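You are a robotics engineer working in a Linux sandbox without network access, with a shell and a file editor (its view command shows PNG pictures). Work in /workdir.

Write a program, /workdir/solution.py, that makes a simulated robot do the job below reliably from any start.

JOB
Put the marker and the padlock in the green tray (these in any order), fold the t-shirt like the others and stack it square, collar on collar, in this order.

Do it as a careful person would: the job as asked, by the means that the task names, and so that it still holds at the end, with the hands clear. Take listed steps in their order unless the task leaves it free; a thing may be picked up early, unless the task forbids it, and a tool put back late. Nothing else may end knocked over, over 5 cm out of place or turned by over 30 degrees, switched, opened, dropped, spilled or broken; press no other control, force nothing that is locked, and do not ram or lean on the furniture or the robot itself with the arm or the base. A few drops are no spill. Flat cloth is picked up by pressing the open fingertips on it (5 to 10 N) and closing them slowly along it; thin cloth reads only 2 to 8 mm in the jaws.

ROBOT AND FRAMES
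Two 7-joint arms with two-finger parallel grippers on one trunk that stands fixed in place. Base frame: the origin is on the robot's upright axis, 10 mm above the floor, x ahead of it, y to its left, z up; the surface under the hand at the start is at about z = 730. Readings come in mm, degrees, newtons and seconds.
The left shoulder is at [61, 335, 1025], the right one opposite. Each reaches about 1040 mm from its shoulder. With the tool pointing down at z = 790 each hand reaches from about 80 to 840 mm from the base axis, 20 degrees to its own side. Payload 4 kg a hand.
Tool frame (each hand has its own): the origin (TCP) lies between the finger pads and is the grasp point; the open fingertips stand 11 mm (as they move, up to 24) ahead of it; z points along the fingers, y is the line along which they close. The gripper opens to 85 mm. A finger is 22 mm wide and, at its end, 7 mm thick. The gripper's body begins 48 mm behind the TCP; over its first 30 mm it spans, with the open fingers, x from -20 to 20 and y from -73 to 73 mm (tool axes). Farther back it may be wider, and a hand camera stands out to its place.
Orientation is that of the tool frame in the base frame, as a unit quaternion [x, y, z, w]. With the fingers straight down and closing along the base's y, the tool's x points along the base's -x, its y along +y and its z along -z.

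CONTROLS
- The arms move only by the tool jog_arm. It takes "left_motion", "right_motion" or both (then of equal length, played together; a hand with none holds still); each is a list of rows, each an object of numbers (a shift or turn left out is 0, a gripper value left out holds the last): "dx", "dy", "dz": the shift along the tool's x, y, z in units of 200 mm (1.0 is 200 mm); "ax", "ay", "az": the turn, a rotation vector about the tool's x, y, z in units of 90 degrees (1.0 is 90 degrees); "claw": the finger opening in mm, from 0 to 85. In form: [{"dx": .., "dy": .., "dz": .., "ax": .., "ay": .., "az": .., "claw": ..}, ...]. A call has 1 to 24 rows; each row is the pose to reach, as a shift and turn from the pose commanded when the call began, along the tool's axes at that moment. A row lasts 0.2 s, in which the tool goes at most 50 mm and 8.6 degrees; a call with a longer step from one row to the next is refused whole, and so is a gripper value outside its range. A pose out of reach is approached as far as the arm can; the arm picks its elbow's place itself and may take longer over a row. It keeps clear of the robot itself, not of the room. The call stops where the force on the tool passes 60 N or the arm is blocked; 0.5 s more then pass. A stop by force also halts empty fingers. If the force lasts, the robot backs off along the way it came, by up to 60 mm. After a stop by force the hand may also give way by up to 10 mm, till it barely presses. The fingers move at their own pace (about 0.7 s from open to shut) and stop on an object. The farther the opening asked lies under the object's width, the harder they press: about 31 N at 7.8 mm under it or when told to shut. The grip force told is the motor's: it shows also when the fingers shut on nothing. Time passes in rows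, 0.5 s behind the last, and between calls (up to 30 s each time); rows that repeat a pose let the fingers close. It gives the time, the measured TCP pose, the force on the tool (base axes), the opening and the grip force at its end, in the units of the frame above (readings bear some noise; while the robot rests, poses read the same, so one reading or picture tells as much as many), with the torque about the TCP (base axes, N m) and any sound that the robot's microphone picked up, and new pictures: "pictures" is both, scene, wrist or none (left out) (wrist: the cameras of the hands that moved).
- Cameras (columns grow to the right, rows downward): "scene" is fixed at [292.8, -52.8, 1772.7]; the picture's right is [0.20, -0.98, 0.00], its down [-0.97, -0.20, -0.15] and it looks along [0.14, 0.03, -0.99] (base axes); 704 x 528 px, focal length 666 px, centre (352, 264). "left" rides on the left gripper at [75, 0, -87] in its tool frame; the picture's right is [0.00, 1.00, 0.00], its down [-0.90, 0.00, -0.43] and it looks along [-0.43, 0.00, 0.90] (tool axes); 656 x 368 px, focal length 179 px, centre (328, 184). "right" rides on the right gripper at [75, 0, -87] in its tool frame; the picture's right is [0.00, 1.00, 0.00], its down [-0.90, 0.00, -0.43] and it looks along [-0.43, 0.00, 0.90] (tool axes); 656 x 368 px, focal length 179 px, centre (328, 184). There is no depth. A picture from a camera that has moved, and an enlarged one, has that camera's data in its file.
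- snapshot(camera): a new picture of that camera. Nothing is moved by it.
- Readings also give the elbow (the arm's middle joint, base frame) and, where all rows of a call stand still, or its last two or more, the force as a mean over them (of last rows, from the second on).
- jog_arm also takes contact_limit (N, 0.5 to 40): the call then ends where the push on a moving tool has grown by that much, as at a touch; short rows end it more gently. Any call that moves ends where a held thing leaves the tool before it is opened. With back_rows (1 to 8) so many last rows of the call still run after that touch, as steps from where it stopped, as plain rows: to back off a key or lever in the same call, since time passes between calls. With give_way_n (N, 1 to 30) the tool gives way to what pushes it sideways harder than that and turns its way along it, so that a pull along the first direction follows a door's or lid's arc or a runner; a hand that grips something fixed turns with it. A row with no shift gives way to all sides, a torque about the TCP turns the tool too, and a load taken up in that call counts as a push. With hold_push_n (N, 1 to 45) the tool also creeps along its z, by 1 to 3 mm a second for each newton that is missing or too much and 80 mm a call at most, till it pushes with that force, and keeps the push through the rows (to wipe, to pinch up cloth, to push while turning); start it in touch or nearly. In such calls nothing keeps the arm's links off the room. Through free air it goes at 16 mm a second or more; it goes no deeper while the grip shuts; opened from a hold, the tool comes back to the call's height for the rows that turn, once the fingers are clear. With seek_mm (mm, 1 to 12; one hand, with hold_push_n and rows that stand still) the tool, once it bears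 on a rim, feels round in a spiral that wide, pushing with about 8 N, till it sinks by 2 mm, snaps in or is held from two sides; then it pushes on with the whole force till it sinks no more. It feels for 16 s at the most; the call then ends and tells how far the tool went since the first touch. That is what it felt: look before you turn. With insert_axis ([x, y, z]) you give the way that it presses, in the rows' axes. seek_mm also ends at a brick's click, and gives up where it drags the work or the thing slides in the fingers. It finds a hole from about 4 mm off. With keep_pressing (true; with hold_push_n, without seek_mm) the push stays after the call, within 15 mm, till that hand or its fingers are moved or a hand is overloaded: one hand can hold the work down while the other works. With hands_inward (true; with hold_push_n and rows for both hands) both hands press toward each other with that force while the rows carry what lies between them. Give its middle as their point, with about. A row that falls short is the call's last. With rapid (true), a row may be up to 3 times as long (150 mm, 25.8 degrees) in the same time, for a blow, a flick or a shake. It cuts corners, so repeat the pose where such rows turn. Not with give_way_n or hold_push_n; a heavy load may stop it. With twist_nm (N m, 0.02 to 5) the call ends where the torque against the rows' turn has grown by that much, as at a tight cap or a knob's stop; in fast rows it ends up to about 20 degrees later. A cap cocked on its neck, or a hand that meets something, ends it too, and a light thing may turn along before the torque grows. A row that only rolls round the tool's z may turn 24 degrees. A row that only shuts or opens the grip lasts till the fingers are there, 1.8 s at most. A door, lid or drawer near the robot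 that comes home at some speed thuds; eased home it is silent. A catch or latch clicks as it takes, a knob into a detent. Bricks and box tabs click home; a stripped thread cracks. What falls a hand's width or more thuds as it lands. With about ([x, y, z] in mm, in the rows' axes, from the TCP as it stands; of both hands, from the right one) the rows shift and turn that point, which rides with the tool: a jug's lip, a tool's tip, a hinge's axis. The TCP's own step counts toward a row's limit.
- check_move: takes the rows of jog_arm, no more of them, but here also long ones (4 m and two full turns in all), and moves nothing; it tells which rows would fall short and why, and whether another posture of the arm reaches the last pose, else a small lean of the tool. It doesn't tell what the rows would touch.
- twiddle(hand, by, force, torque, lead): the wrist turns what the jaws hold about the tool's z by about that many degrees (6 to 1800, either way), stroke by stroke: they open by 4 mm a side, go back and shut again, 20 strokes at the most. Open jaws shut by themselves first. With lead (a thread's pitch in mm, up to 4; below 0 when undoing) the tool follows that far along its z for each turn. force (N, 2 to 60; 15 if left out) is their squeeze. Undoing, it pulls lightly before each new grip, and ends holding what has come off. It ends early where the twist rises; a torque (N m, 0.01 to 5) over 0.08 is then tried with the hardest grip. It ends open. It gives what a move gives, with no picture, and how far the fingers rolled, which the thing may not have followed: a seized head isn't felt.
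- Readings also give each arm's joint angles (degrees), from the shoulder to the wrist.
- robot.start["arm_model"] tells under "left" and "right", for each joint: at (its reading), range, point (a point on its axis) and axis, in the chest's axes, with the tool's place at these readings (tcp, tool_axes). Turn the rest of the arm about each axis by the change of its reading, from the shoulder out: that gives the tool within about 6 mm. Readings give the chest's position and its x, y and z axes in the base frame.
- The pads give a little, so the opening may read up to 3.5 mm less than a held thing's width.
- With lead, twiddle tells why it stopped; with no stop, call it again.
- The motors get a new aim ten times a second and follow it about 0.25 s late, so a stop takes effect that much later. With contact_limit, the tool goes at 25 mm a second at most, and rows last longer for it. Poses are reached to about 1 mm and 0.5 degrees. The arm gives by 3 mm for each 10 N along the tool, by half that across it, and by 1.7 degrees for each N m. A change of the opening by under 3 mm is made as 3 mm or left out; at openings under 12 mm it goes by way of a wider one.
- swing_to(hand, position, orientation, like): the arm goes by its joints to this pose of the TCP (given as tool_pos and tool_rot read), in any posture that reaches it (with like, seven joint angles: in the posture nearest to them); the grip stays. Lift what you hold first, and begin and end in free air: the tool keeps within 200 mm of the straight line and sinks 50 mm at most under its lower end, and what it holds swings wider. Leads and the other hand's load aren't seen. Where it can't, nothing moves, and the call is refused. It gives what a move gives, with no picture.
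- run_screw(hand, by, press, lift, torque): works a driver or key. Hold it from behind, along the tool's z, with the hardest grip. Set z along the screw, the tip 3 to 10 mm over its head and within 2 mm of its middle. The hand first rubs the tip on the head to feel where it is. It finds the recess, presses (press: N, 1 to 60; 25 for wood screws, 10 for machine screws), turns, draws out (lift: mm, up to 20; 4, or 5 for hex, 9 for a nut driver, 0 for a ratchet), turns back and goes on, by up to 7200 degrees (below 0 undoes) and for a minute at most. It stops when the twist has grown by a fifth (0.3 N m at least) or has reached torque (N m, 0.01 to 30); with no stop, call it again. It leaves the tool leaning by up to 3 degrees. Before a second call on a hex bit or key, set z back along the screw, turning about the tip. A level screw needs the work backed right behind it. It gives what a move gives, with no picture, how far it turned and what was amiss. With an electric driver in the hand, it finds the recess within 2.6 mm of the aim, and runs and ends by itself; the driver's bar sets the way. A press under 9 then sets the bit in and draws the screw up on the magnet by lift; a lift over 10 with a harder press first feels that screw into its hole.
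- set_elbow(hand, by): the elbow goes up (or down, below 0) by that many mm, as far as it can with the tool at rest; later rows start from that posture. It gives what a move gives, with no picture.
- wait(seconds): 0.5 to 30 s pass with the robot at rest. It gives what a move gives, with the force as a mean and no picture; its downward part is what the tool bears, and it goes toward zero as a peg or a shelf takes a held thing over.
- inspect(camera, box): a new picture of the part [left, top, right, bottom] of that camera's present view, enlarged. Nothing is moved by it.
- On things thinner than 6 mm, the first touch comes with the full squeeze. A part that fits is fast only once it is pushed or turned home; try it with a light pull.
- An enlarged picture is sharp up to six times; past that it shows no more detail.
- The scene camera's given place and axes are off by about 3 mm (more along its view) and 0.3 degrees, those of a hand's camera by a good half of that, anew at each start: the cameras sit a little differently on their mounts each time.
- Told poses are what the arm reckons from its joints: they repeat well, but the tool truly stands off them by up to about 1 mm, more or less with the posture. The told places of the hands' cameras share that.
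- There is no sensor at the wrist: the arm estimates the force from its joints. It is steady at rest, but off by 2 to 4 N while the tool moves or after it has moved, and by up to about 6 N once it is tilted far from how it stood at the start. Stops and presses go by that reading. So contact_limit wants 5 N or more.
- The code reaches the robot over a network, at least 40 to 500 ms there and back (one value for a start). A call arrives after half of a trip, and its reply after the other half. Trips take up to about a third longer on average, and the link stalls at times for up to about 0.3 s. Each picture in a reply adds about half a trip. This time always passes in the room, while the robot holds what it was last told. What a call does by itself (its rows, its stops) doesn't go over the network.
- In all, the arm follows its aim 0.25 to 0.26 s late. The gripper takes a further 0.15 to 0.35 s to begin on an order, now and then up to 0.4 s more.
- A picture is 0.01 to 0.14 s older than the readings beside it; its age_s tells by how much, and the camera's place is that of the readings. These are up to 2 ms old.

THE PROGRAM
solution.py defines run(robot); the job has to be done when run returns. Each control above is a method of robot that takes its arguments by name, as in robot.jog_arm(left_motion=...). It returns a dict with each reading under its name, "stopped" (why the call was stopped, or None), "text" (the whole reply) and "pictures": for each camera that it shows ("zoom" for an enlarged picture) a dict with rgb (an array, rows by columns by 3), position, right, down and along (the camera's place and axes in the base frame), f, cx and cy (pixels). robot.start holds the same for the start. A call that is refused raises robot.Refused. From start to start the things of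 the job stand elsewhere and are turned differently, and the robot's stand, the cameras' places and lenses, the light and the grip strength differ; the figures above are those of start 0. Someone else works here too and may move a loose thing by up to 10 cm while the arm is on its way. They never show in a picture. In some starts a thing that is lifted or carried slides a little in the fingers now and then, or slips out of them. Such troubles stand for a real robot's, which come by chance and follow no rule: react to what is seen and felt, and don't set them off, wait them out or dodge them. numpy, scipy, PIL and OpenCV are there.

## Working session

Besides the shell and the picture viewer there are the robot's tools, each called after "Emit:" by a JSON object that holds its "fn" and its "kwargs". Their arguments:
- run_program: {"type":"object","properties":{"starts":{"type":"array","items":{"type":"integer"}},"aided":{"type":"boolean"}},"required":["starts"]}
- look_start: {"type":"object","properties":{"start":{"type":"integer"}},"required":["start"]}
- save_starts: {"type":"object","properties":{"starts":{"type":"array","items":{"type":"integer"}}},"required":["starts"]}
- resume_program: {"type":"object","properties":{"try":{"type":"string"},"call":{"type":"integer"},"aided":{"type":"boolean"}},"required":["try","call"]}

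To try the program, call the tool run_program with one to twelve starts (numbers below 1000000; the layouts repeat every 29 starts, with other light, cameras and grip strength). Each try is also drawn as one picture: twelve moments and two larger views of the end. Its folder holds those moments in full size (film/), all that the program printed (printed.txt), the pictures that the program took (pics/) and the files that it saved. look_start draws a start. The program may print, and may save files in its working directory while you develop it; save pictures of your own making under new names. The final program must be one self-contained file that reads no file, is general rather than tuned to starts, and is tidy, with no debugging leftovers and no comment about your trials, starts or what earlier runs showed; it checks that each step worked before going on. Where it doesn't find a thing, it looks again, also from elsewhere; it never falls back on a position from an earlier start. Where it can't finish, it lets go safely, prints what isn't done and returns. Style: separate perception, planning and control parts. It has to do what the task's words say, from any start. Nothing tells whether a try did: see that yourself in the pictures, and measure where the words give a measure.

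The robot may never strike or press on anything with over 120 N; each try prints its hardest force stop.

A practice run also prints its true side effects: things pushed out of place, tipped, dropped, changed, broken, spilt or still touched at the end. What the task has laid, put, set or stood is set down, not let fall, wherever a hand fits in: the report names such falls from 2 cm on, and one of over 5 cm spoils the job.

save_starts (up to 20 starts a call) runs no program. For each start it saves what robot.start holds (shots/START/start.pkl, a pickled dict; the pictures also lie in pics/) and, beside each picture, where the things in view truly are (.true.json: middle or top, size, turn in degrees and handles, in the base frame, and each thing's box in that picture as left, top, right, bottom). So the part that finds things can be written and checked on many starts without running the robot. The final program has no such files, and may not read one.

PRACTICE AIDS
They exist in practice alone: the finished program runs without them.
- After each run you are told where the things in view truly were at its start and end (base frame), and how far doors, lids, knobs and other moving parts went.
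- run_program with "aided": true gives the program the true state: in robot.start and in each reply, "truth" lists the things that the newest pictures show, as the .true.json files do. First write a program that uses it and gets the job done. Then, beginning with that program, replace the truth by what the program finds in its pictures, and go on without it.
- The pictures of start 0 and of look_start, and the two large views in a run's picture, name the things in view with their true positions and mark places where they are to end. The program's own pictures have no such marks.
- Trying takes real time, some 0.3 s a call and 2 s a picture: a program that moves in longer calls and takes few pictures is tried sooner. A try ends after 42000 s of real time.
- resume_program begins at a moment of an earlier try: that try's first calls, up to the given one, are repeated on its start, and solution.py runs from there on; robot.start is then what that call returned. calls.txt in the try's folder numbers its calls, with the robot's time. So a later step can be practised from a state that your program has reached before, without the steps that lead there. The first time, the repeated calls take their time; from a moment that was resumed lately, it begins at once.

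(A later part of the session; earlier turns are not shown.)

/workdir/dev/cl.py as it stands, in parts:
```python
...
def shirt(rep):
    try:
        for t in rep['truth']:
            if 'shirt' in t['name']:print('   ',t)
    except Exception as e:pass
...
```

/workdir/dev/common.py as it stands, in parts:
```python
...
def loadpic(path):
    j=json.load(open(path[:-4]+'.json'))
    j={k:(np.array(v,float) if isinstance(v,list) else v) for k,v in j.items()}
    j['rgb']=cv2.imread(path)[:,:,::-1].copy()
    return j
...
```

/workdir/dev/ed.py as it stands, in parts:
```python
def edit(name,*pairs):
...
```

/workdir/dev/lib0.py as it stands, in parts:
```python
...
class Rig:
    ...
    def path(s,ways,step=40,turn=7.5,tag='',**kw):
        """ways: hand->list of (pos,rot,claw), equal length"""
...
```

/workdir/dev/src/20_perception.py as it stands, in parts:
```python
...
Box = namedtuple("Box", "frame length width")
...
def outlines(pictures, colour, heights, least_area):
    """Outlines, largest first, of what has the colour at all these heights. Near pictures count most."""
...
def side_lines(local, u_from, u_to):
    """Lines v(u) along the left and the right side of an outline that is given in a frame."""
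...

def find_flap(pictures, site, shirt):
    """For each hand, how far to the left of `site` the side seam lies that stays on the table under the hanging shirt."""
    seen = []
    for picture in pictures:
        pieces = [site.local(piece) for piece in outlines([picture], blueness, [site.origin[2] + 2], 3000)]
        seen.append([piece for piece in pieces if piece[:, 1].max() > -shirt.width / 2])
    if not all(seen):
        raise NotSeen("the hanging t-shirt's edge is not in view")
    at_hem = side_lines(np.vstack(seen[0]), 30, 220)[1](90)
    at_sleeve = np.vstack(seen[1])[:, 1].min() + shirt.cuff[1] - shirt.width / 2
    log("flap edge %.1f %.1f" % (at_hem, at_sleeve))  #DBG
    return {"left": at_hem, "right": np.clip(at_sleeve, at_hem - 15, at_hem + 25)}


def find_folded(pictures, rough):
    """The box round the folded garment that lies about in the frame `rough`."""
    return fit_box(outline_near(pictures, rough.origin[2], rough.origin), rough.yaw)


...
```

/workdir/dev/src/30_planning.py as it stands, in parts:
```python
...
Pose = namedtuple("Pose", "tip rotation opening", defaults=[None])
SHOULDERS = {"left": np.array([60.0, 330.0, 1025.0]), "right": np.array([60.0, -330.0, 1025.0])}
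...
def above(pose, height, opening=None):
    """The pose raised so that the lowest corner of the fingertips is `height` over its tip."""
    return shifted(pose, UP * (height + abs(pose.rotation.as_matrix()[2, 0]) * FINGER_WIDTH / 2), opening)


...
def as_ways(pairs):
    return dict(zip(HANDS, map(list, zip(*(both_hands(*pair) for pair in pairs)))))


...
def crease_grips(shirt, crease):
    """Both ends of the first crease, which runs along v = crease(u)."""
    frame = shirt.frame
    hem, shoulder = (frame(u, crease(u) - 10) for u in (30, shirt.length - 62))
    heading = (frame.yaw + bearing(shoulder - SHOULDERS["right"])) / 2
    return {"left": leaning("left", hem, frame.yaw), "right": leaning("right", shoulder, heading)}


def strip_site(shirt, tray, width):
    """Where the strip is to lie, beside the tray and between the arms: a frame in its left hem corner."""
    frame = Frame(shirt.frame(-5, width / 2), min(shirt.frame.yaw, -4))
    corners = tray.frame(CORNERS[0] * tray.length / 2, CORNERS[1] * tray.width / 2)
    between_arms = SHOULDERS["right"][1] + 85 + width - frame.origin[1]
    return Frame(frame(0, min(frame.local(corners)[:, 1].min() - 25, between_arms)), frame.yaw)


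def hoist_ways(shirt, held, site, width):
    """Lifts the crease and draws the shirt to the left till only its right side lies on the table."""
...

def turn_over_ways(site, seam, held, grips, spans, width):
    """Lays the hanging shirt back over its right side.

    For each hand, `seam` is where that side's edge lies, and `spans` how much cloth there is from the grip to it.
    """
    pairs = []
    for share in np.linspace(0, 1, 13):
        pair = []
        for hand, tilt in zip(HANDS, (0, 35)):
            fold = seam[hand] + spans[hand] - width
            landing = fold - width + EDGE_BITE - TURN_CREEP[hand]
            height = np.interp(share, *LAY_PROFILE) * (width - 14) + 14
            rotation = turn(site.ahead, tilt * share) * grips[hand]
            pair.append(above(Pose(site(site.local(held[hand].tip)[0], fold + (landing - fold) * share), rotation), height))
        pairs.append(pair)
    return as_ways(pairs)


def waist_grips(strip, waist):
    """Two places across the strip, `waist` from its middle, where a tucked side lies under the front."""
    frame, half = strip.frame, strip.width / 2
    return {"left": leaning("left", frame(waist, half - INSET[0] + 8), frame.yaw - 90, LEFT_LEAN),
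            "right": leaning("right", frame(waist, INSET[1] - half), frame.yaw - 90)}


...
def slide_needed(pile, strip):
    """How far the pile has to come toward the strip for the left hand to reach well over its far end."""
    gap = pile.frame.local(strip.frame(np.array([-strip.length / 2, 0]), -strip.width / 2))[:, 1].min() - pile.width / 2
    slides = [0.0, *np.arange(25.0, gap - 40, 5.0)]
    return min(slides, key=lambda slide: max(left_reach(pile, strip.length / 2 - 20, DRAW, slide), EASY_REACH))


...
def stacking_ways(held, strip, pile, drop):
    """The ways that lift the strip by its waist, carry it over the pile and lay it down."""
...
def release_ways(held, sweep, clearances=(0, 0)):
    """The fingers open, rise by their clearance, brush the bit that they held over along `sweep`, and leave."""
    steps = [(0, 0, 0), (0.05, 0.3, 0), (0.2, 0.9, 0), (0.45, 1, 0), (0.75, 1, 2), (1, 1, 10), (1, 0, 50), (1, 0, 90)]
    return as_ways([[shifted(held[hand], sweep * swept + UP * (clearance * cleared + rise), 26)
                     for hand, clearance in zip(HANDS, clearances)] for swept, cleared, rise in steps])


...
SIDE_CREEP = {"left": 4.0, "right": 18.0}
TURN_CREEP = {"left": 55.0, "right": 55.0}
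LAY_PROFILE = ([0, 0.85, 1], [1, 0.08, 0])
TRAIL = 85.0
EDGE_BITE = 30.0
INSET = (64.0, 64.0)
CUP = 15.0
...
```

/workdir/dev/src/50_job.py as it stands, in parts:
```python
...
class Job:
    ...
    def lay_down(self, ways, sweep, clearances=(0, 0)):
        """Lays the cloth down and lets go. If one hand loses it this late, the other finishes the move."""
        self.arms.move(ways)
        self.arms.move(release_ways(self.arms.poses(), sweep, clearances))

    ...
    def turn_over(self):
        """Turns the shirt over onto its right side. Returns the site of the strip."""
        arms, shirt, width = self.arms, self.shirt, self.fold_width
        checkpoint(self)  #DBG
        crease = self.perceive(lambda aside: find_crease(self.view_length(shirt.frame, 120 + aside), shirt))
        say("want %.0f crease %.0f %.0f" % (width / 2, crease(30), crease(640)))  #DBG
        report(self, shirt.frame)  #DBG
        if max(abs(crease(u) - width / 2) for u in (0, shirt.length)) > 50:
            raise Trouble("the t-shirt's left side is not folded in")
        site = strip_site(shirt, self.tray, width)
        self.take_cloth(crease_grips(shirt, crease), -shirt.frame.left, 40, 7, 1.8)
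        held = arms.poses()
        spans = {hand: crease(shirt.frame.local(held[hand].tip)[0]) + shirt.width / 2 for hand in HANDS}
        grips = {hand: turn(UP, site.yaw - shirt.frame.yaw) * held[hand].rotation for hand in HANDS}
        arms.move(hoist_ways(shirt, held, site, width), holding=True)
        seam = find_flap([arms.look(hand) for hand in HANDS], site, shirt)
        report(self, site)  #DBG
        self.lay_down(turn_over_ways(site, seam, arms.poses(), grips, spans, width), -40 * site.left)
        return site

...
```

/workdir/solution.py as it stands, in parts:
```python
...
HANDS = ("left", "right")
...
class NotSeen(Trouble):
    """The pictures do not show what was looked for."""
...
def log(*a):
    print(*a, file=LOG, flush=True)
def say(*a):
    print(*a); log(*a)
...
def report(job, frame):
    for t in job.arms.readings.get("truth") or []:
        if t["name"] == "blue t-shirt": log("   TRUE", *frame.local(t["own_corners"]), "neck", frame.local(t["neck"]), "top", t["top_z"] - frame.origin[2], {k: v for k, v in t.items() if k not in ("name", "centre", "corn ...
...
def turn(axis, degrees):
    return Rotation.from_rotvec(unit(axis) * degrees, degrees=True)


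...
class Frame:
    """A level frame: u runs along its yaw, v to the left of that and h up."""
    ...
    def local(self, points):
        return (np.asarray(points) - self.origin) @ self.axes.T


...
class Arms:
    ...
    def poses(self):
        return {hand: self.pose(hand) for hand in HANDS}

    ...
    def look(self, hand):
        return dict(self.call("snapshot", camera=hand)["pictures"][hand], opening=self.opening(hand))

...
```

Emit:
{"fn": "run_program", "kwargs": {"starts": [0,2,24,18,12,11,15,17,19,26,27,28], "aided": true}}

```text
start 0: the program ran to its end; ended at 137 s after 63 calls; force stops 0; side effects: none; picture: runs/020_start0/film.png
truly, at the start (base frame, mm): marker middle [413.0, 58.0, 740.0], turned -25.0 degrees; finds top [553.0, 100.0, 734.0], turned -91.0 degrees; padlock middle [413.0, 250.0, 738.0], turned -57.0 degrees; blue t-shirt middle [683.0, -291.0, 733.0], its own corners (two of the hem, then the upper outer ends) [[313.0, -536.0, 732.0], [319.0, -39.0, 732.0], [870.0, 68.0, 732.0], [861.0, -656.0, 732.0]], the middle of its top edge [997.0, -295.0, 732.0], 100% lying open; green tray middle [553.0, 100.0, 745.0], turned -91.0 degrees
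truly, at the end (base frame, mm): marker middle [529.0, 87.0, 744.0], turned -90.0 degrees; finds top [553.0, 100.0, 734.0], turned -91.0 degrees; padlock middle [569.0, 141.0, 742.0], turned -180.0 degrees; blue t-shirt middle [687.0, -114.0, 739.0], its own corners (two of the hem, then the upper outer ends) [[320.0, -84.0, 732.0], [327.0, -183.0, 732.0], [874.0, -76.0, 741.0], [850.0, -240.0, 732.0]], the middle of its top edge [996.0, -102.0, 732.0], 44% lying open; green tray middle [553.0, 100.0, 745.0], turned -91.0 degrees
pinch [3.9, 3.9] [15. 16.]
want 135 crease 137 137
pinch [3.7, 2.8] [16. 18.]
Not done: folding and stacking the t-shirt (the hanging t-shirt's edge is not in view).

start 2: the program ran to its end; ended at 170 s after 84 calls; force stops 0; side effects: none; picture: runs/020_start2/film.png
truly, at the start (base frame, mm): marker middle [364.0, -14.0, 743.0], turned 15.0 degrees; finds top [543.0, 91.0, 738.0], turned -84.0 degrees; padlock middle [404.0, 234.0, 742.0], turned 116.0 degrees; blue t-shirt middle [717.0, -283.0, 736.0], its own corners (two of the hem, then the upper outer ends) [[377.0, -568.0, 736.0], [326.0, -73.0, 736.0], [861.0, 96.0, 735.0], [935.0, -625.0, 735.0]], the middle of its top edge [1028.0, -251.0, 735.0], 100% lying open; green tray middle [543.0, 91.0, 749.0], turned -84.0 degrees
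truly, at the end (base frame, mm): marker middle [586.0, 78.0, 748.0], turned -87.0 degrees; finds top [544.0, 89.0, 738.0], turned -84.0 degrees; padlock middle [524.0, 129.0, 746.0], turned -174.0 degrees; blue t-shirt middle [706.0, -122.0, 743.0], its own corners (two of the hem, then the upper outer ends) [[344.0, -92.0, 735.0], [352.0, -241.0, 735.0], [885.0, -68.0, 741.0], [875.0, -241.0, 735.0]], the middle of its top edge [1011.0, -131.0, 735.0], 43% lying open; green tray middle [544.0, 89.0, 749.0], turned -84.0 degrees
Trying again: what was held slipped out of the fingers.
Trying again: the jaws read 0.0 mm, which is not the padlock.
pinch [3.5, 4.5] [15. 15.]
want 136 crease 132 141
pinch [3.2, 3.2] [16. 20.]
Not done: folding and stacking the t-shirt (the hanging t-shirt's edge is not in view).

start 24: the program ran to its end; ended at 128 s after 63 calls; force stops 0; side effects: none; picture: runs/020_start24/film.png
truly, at the start (base frame, mm): marker middle [443.0, 327.0, 740.0], turned -138.0 degrees; finds top [562.0, 257.0, 734.0], turned -95.0 degrees; padlock middle [343.0, 341.0, 738.0], turned -38.0 degrees; blue t-shirt middle [661.0, -143.0, 733.0], its own corners (two of the hem, then the upper outer ends) [[273.0, -358.0, 732.0], [318.0, 138.0, 732.0], [875.0, 201.0, 732.0], [810.0, -520.0, 732.0]], the middle of its top edge [973.0, -172.0, 732.0], 100% lying open; green tray middle [562.0, 257.0, 745.0], turned -95.0 degrees
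truly, at the end (base frame, mm): marker middle [551.0, 274.0, 744.0], turned -96.0 degrees; finds top [562.0, 257.0, 734.0], turned -95.0 degrees; padlock middle [576.0, 216.0, 742.0], turned -6.0 degrees; blue t-shirt middle [687.0, -21.0, 743.0], its own corners (two of the hem, then the upper outer ends) [[322.0, -61.0, 732.0], [334.0, 32.0, 739.0], [853.0, -4.0, 735.0], [847.0, -209.0, 732.0]], the middle of its top edge [975.0, -65.0, 732.0], 37% lying open; folded blue t-shirt middle [421.0, -557.0, 760.0], turned -94.0 degrees; folded blue t-shirt middle [439.0, -554.0, 740.0], turned -97.0 degrees; green tray middle [562.0, 257.0, 745.0], turned -95.0 degrees
pinch [3.2, 3.5] [14. 19.]
want 137 crease 149 131
pinch [2.6, 2.9] [15. 17.]
Not done: folding and stacking the t-shirt (the hanging t-shirt's edge is not in view).

start 18: the program ran to its end; ended at 138 s after 63 calls; force stops 0; side effects: none; picture: runs/020_start18/film.png
truly, at the start (base frame, mm): marker middle [376.0, 141.0, 745.0], turned -8.0 degrees; finds top [575.0, 166.0, 739.0], turned -95.0 degrees; padlock middle [433.0, 232.0, 743.0], turned 7.0 degrees; blue t-shirt middle [673.0, -235.0, 737.0], its own corners (two of the hem, then the upper outer ends) [[285.0, -448.0, 737.0], [331.0, 47.0, 737.0], [888.0, 109.0, 737.0], [821.0, -612.0, 736.0]], the middle of its top edge [985.0, -264.0, 737.0], 100% lying open; green tray middle [575.0, 166.0, 750.0], turned -95.0 degrees
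truly, at the end (base frame, mm): marker middle [546.0, 153.0, 749.0], turned -95.0 degrees; finds top [575.0, 166.0, 739.0], turned -95.0 degrees; padlock middle [591.0, 204.0, 747.0], turned -6.0 degrees; blue t-shirt middle [688.0, -69.0, 743.0], its own corners (two of the hem, then the upper outer ends) [[323.0, -52.0, 737.0], [328.0, -112.0, 737.0], [870.0, -23.0, 740.0], [853.0, -215.0, 736.0]], the middle of its top edge [996.0, -90.0, 737.0], 44% lying open; green tray middle [575.0, 166.0, 750.0], turned -95.0 degrees; folded blue t-shirt middle [432.0, -670.0, 764.0], turned -94.0 degrees
pinch [4.8, 4.0] [12. 19.]
want 136 crease 139 139
pinch [4.0, 2.8] [14. 20.]
Not done: folding and stacking the t-shirt (the hanging t-shirt's edge is not in view).

start 12: the program ran to its end; ended at 161 s after 75 calls; force stops 0; side effects: none; picture: runs/020_start12/film.png
truly, at the start (base frame, mm): marker middle [387.0, 86.0, 741.0], turned -10.0 degrees; finds top [530.0, 196.0, 736.0], turned -86.0 degrees; padlock middle [394.0, 204.0, 740.0], turned 47.0 degrees; blue t-shirt middle [692.0, -183.0, 734.0], its own corners (two of the hem, then the upper outer ends) [[342.0, -457.0, 734.0], [308.0, 40.0, 734.0], [849.0, 190.0, 733.0], [898.0, -532.0, 733.0]], the middle of its top edge [1004.0, -162.0, 734.0], 100% lying open; green tray middle [530.0, 196.0, 747.0], turned -86.0 degrees
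truly, at the end (base frame, mm): marker middle [562.0, 185.0, 745.0], turned -91.0 degrees; finds top [530.0, 196.0, 736.0], turned -86.0 degrees; padlock middle [513.0, 239.0, 744.0], turned 4.0 degrees; blue t-shirt middle [688.0, -39.0, 742.0], its own corners (two of the hem, then the upper outer ends) [[323.0, -45.0, 734.0], [331.0, -124.0, 734.0], [872.0, -7.0, 741.0], [862.0, -193.0, 733.0]], the middle of its top edge [998.0, -51.0, 734.0], 40% lying open; green tray middle [530.0, 196.0, 747.0], turned -86.0 degrees; folded blue t-shirt middle [520.0, -630.0, 761.0], turned -85.0 degrees
Trying again: what was held slipped out of the fingers.
pinch [4.8, 0.0] [11. 17.]
pinch [4.8, 3.1] [11. 14.]
want 136 crease 138 135
pinch [3.1, 3.1] [11. 23.]
Not done: folding and stacking the t-shirt (the hanging t-shirt's edge is not in view).

start 11: the program ran to its end; ended at 151 s after 71 calls; force stops 0; side effects: none; picture: runs/020_start11/film.png
truly, at the start (base frame, mm): marker middle [388.0, 97.0, 741.0], turned 15.0 degrees; finds top [527.0, 163.0, 735.0], turned -90.0 degrees; padlock middle [376.0, 218.0, 739.0], turned -2.0 degrees; blue t-shirt middle [661.0, -228.0, 733.0], its own corners (two of the hem, then the upper outer ends) [[293.0, -475.0, 733.0], [295.0, 22.0, 733.0], [845.0, 134.0, 733.0], [842.0, -590.0, 732.0]], the middle of its top edge [974.0, -229.0, 733.0], 100% lying open; green tray middle [527.0, 163.0, 746.0], turned -90.0 degrees
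truly, at the end (base frame, mm): marker middle [557.0, 152.0, 745.0], turned -94.0 degrees; finds top [527.0, 163.0, 735.0], turned -90.0 degrees; padlock middle [512.0, 205.0, 743.0], turned 1.0 degrees; blue t-shirt middle [666.0, -64.0, 741.0], its own corners (two of the hem, then the upper outer ends) [[301.0, -51.0, 733.0], [311.0, -151.0, 733.0], [849.0, -27.0, 743.0], [837.0, -198.0, 732.0]], the middle of its top edge [972.0, -79.0, 733.0], 42% lying open; green tray middle [527.0, 163.0, 746.0], turned -90.0 degrees; folded blue t-shirt middle [456.0, -676.0, 761.0], turned -89.0 degrees
Trying again: the jaws read 0.0 mm, which is not the padlock.
pinch [5.1, 3.5] [15. 17.]
want 136 crease 141 135
pinch [3.5, 3.1] [16. 21.]
Not done: folding and stacking the t-shirt (the hanging t-shirt's edge is not in view).

start 15: the program ran to its end; ended at 145 s after 63 calls; force stops 0; side effects: none; picture: runs/020_start15/film.png
truly, at the start (base frame, mm): marker middle [319.0, 109.0, 741.0], turned 14.0 degrees; finds top [495.0, 196.0, 736.0], turned -90.0 degrees; padlock middle [355.0, 235.0, 740.0], turned -97.0 degrees; blue t-shirt middle [631.0, -194.0, 734.0], its own corners (two of the hem, then the upper outer ends) [[264.0, -443.0, 734.0], [263.0, 54.0, 734.0], [812.0, 169.0, 733.0], [814.0, -555.0, 733.0]], the middle of its top edge [944.0, -193.0, 734.0], 100% lying open; green tray middle [495.0, 196.0, 747.0], turned -90.0 degrees
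truly, at the end (base frame, mm): marker middle [471.0, 184.0, 745.0], turned -90.0 degrees; finds top [495.0, 196.0, 736.0], turned -90.0 degrees; padlock middle [510.0, 237.0, 744.0], turned -180.0 degrees; blue t-shirt middle [636.0, -45.0, 742.0], its own corners (two of the hem, then the upper outer ends) [[273.0, -38.0, 734.0], [276.0, -115.0, 734.0], [814.0, -10.0, 737.0], [807.0, -184.0, 733.0]], the middle of its top edge [943.0, -76.0, 734.0], 38% lying open; green tray middle [495.0, 196.0, 747.0], turned -90.0 degrees; folded blue t-shirt middle [430.0, -628.0, 761.0], turned -89.0 degrees; folded blue t-shirt middle [448.0, -623.0, 741.0], turned -91.0 degrees
pinch [4.0, 3.6] [10.  7.]
want 136 crease 140 132
pinch [4.0, 3.2] [12. 13.]
Not done: folding and stacking the t-shirt (the hanging t-shirt's edge is not in view).

start 17: the program ran to its end; ended at 137 s after 63 calls; force stops 0; side effects: none; picture: runs/020_start17/film.png
truly, at the start (base frame, mm): marker middle [328.0, 239.0, 758.0], turned 13.0 degrees; finds top [493.0, 263.0, 753.0], turned -91.0 degrees; padlock middle [359.0, 375.0, 757.0], turned -24.0 degrees; blue t-shirt middle [625.0, -128.0, 751.0], its own corners (two of the hem, then the upper outer ends) [[255.0, -374.0, 751.0], [260.0, 124.0, 751.0], [810.0, 232.0, 750.0], [803.0, -492.0, 750.0]], the middle of its top edge [938.0, -131.0, 750.0], 100% lying open; green tray middle [493.0, 263.0, 764.0], turned -91.0 degrees
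truly, at the end (base frame, mm): marker middle [466.0, 248.0, 763.0], turned -90.0 degrees; finds top [493.0, 263.0, 753.0], turned -91.0 degrees; padlock middle [504.0, 304.0, 761.0], turned 0.0 degrees; blue t-shirt middle [627.0, -11.0, 759.0], its own corners (two of the hem, then the upper outer ends) [[260.0, -40.0, 751.0], [266.0, -18.0, 756.0], [808.0, 21.0, 753.0], [797.0, -196.0, 750.0]], the middle of its top edge [928.0, -42.0, 750.0], 36% lying open; folded blue t-shirt middle [413.0, -572.0, 778.0], turned -90.0 degrees; folded blue t-shirt middle [431.0, -567.0, 758.0], turned -92.0 degrees; green tray middle [493.0, 263.0, 764.0], turned -91.0 degrees
pinch [4.4, 2.7] [12. 13.]
want 136 crease 138 135
pinch [3.6, 2.3] [12. 17.]
Not done: folding and stacking the t-shirt (the hanging t-shirt's edge is not in view).

start 19: the program ran to its end; ended at 133 s after 63 calls; force stops 0; side effects: none; picture: runs/020_start19/film.png
truly, at the start (base frame, mm): marker middle [318.0, 107.0, 746.0], turned 1.0 degrees; finds top [492.0, 190.0, 740.0], turned -86.0 degrees; padlock middle [294.0, 210.0, 744.0], turned 17.0 degrees; blue t-shirt middle [654.0, -190.0, 738.0], its own corners (two of the hem, then the upper outer ends) [[304.0, -463.0, 738.0], [270.0, 33.0, 738.0], [811.0, 184.0, 738.0], [860.0, -538.0, 737.0]], the middle of its top edge [966.0, -168.0, 738.0], 100% lying open; green tray middle [492.0, 190.0, 751.0], turned -86.0 degrees
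truly, at the end (base frame, mm): marker middle [471.0, 176.0, 750.0], turned -86.0 degrees; finds top [493.0, 190.0, 740.0], turned -86.0 degrees; padlock middle [507.0, 234.0, 748.0], turned 3.0 degrees; blue t-shirt middle [650.0, -46.0, 747.0], its own corners (two of the hem, then the upper outer ends) [[284.0, -45.0, 738.0], [295.0, -124.0, 738.0], [836.0, -28.0, 741.0], [819.0, -195.0, 737.0]], the middle of its top edge [957.0, -70.0, 738.0], 40% lying open; green tray middle [493.0, 190.0, 751.0], turned -86.0 degrees; folded blue t-shirt middle [484.0, -642.0, 766.0], turned -85.0 degrees; folded blue t-shirt middle [500.0, -636.0, 745.0], turned -88.0 degrees
pinch [4.2, 3.4] [15. 16.]
want 136 crease 141 133
pinch [3.4, 3.0] [14. 20.]
Not done: folding and stacking the t-shirt (the hanging t-shirt's edge is not in view).

start 26: the program ran to its end; ended at 154 s after 63 calls; force stops 0; side effects: none; picture: runs/020_start26/film.png
truly, at the start (base frame, mm): marker middle [343.0, 108.0, 744.0], turned -16.0 degrees; finds top [506.0, 173.0, 738.0], turned -86.0 degrees; padlock middle [285.0, 249.0, 742.0], turned 79.0 degrees; blue t-shirt middle [667.0, -207.0, 737.0], its own corners (two of the hem, then the upper outer ends) [[318.0, -480.0, 736.0], [284.0, 17.0, 736.0], [825.0, 167.0, 736.0], [874.0, -555.0, 736.0]], the middle of its top edge [980.0, -185.0, 736.0], 100% lying open; green tray middle [506.0, 173.0, 749.0], turned -86.0 degrees
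truly, at the end (base frame, mm): marker middle [482.0, 161.0, 748.0], turned -86.0 degrees; finds top [506.0, 173.0, 738.0], turned -86.0 degrees; padlock middle [517.0, 220.0, 746.0], turned 4.0 degrees; blue t-shirt middle [664.0, -50.0, 744.0], its own corners (two of the hem, then the upper outer ends) [[298.0, -36.0, 736.0], [314.0, -135.0, 736.0], [846.0, -4.0, 743.0], [832.0, -193.0, 736.0]], the middle of its top edge [973.0, -69.0, 736.0], 41% lying open; green tray middle [506.0, 173.0, 749.0], turned -86.0 degrees
pinch [4.8, 3.6] [ 8. 13.]
want 136 crease 137 136
pinch [2.8, 3.2] [11. 15.]
Not done: folding and stacking the t-shirt (the hanging t-shirt's edge is not in view).

start 27: the program ran to its end; ended at 140 s after 63 calls; force stops 0; side effects: none; picture: runs/020_start27/film.png
truly, at the start (base frame, mm): marker middle [333.0, 241.0, 754.0], turned -25.0 degrees; finds top [502.0, 266.0, 749.0], turned -93.0 degrees; padlock middle [332.0, 390.0, 753.0], turned 74.0 degrees; blue t-shirt middle [614.0, -132.0, 747.0], its own corners (two of the hem, then the upper outer ends) [[233.0, -359.0, 746.0], [262.0, 138.0, 746.0], [817.0, 219.0, 746.0], [775.0, -504.0, 746.0]], the middle of its top edge [926.0, -150.0, 746.0], 100% lying open; green tray middle [502.0, 266.0, 760.0], turned -93.0 degrees
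truly, at the end (base frame, mm): marker middle [476.0, 253.0, 758.0], turned -93.0 degrees; finds top [502.0, 266.0, 749.0], turned -93.0 degrees; padlock middle [518.0, 308.0, 757.0], turned -4.0 degrees; blue t-shirt middle [621.0, -18.0, 756.0], its own corners (two of the hem, then the upper outer ends) [[253.0, -45.0, 746.0], [264.0, -37.0, 755.0], [803.0, 12.0, 753.0], [785.0, -202.0, 746.0]], the middle of its top edge [918.0, -57.0, 746.0], 36% lying open; folded blue t-shirt middle [387.0, -553.0, 774.0], turned -92.0 degrees; folded blue t-shirt middle [405.0, -549.0, 754.0], turned -95.0 degrees; green tray middle [502.0, 266.0, 760.0], turned -93.0 degrees
pinch [4.9, 3.4] [14. 12.]
want 137 crease 141 133
pinch [3.4, 2.7] [15. 15.]
Not done: folding and stacking the t-shirt (the hanging t-shirt's edge is not in view).

start 28: the program ran to its end; ended at 142 s after 63 calls; force stops 0; side effects: none; picture: runs/020_start28/film.png
truly, at the start (base frame, mm): marker middle [400.0, 103.0, 757.0], turned -12.0 degrees; finds top [564.0, 202.0, 752.0], turned -93.0 degrees; padlock middle [444.0, 210.0, 756.0], turned -18.0 degrees; blue t-shirt middle [680.0, -194.0, 750.0], its own corners (two of the hem, then the upper outer ends) [[300.0, -424.0, 750.0], [325.0, 73.0, 750.0], [880.0, 158.0, 749.0], [843.0, -565.0, 749.0]], the middle of its top edge [992.0, -210.0, 750.0], 100% lying open; green tray middle [564.0, 202.0, 763.0], turned -93.0 degrees
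truly, at the end (base frame, mm): marker middle [543.0, 192.0, 761.0], turned -93.0 degrees; finds top [566.0, 202.0, 752.0], turned -93.0 degrees; padlock middle [585.0, 241.0, 760.0], turned -4.0 degrees; blue t-shirt middle [685.0, -49.0, 758.0], its own corners (two of the hem, then the upper outer ends) [[323.0, -38.0, 750.0], [335.0, -85.0, 759.0], [869.0, -25.0, 761.0], [845.0, -197.0, 749.0]], the middle of its top edge [991.0, -73.0, 750.0], 40% lying open; green tray middle [566.0, 202.0, 763.0], turned -93.0 degrees; folded blue t-shirt middle [454.0, -647.0, 777.0], turned -91.0 degrees; folded blue t-shirt middle [471.0, -642.0, 757.0], turned -93.0 degrees
pinch [4.0, 3.5] [13.  9.]
want 136 crease 141 134
pinch [3.5, 2.8] [14. 16.]
Not done: folding and stacking the t-shirt (the hanging t-shirt's edge is not in view).
```

```bash
cd /workdir; python - <<'E'
import cv2,numpy as np,glob
ims=[cv2.imread(sorted(glob.glob(f'runs/020_start{s}/pics/*right.png'))[-1]) for s in (0,24,17,2)]
cv2.imwrite('out/m.png',np.vstack([np.hstack(ims[:2]),np.hstack(ims[2:])]))
E
```

```text
(no output)
```

View /workdir/out/m.png

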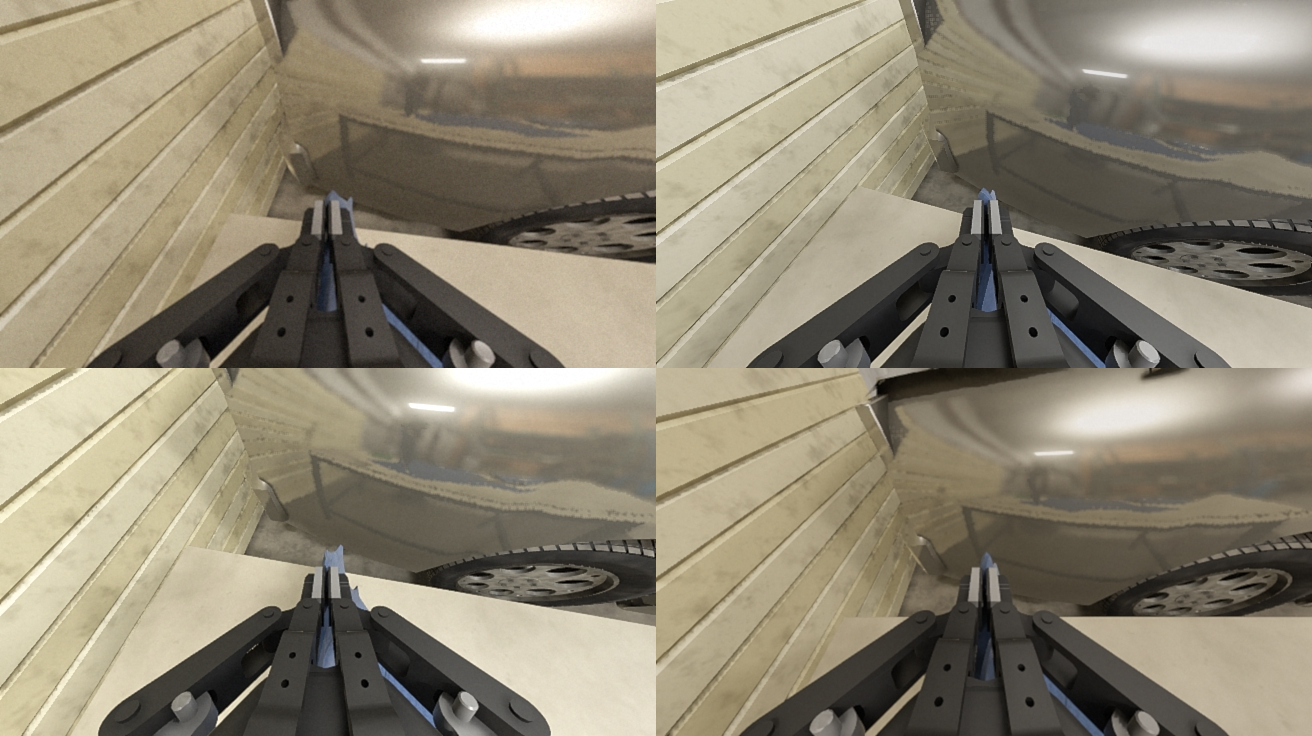

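```bash
cd /workdir; python - <<'E'
import sys;sys.path.insert(0,'dev')
from ed import edit
edit('20_perception.py',('def find_flap','def find_folded','''def find_flap(picture, site, width):
    """The line v(u) along the right edge of what still lies on the table when the shirt hangs over `site`."""
    pieces = [site.local(piece) for piece in outlines([picture], blueness, [site.origin[2] + 2], 3000)]
    pieces = [piece for piece in pieces if piece[:, 1].max() > -width]
    if not pieces:
        raise NotSeen("the hanging t-shirt's edge is not in view")
    return side_lines(np.vstack(pieces), 30, 220)[1]


'''))
edit('30_planning.py',
('def turn_over_ways','def waist_grips','''def turn_over_ways(site, fold, held, grips, width):
    """Lays the hanging shirt back over its right side, with the new crease `fold` to the left of `site`."""
    landing, pairs = fold - width - TURN_CREEP, []
    for share in np.linspace(0, 1, 13):
        v, height = fold + (landing - fold) * share, np.interp(share, [0, 0.85, 1], [width, 35, 14])
        pairs.append([above(Pose(site(site.local(held[hand].tip)[0], v), turn(site.ahead, tilt * share) * grips[hand]), height)
                      for hand, tilt in zip(HANDS, (0, 35))])
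    return as_ways(pairs)


'''),('TURN_CREEP = {"left": 55.0, "right": 55.0}\nLAY_PROFILE = ([0, 0.85, 1], [1, 0.08, 0])','TURN_CREEP = 25.0'),('EDGE_BITE = 30.0\n',''))
edit('50_job.py',
('''        spans = {hand: crease(shirt.frame.local(held[hand].tip)[0]) + shirt.width / 2 for hand in HANDS}\n''',''),
('        seam = find_flap','        return site','''        fold = (find_flap(arms.look("left"), site, width) + crease)(125) + shirt.width / 2 - width
        say("flap edge %.1f" % fold); report(self, site)  #DBG
        self.lay_down(turn_over_ways(site, fold, arms.poses(), grips, width), -40 * site.left)
'''))
E
python dev/build.py; cat > dev/t5.py <<'E'
import sys,glob,re;sys.path[:0]=['dev','.']
from common import loadpic
from solution import *
for run in sorted(glob.glob('runs/020_*')):
    st=eval([l for l in open(run+'/states.txt') if ' turn_over ' in l][0].split(' ',2)[2]);sh=st['shirt'];W=st['fold_width']
    site=strip_site(sh,st['tray'],W)
    p=dict(loadpic(sorted(glob.glob(run+'/pics/*left.png'))[-1]),opening=3.7)
    a,b=map(float,re.findall(r'crease (\d+) (\d+)',open(run+'/log.txt').read())[0])
    cr=np.polynomial.Polynomial([a,(b-a)/610]);fl=find_flap(p,site,W)
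    fold=(fl+cr)(125)+sh.width/2-W
    g=crease_grips(sh,cr);w=hoist_ways(sh,g,site,W)
    w3=turn_over_ways(site,fold,{h:w[h][-1] for h in HANDS},{h:g[h].rotation for h in HANDS},W)
    strip=Box(Frame(site(351,-145),site.yaw),693,W-4);pile=st['pile'];sl=slide_needed(pile,strip);pile=pile._replace(frame=Frame(pile.frame(0,sl),pile.frame.yaw))
    g3=waist_grips(strip,-14);x=stacking_ways(g3,strip,pile,329);release_ways({h:x[2][h][-1] for h in HANDS},-40*pile.frame.ahead,(11,0))
    print(run,'%.0f %.0f fold %.0f'%(fl(30),fl(220),fold),site.local(w3['left'][-1].tip),sl,'%.0f'%max(np.linalg.norm(p.tip-SHOULDERS['left']) for p in x[1]['left']+x[2]['left']))
E
python dev/t5.py; grep draw log.txt | tr '\n' ' '
```

```text
runs/020_start0 -77 -82 fold 34 [  30. -261.   14.] 210.0 1025
runs/020_start11 -75 -73 fold 40 [  30. -257.   14.] 135.0 1027
runs/020_start12 -69 -69 fold 42 [  30. -256.   14.] 110.0 1026
runs/020_start15 -63 -61 fold 51 [  30. -246.   14.] 70.0 1024
runs/020_start17 -76 -74 fold 35 [  30. -262.   14.] 0.0 1025
runs/020_start18 -76 -73 fold 40 [  30. -256.   14.] 140.0 1027
runs/020_start19 -71 -69 fold 47 [  30. -251.   14.] 105.0 1024
runs/020_start2 -69 -70 fold 39 [  30. -259.   14.] 220.0 1039
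runs/020_start24 -87 -76 fold 40 [  30. -259.   14.] 25.0 1018
runs/020_start26 -61 -63 fold 47 [  30. -250.   14.] 125.0 1026
runs/020_start27 -75 -74 fold 40 [  30. -259.   14.] 0.0 1010
runs/020_start28 -66 -67 fold 49 [  30. -249.   14.] 120.0 1025
draw 50.0 draw 50.0 draw 50.0 draw 50.0 draw 50.0 draw 50.0 draw 50.0 draw 40.0 draw 50.0 draw 50.0 draw 50.0 draw 50.0 
```

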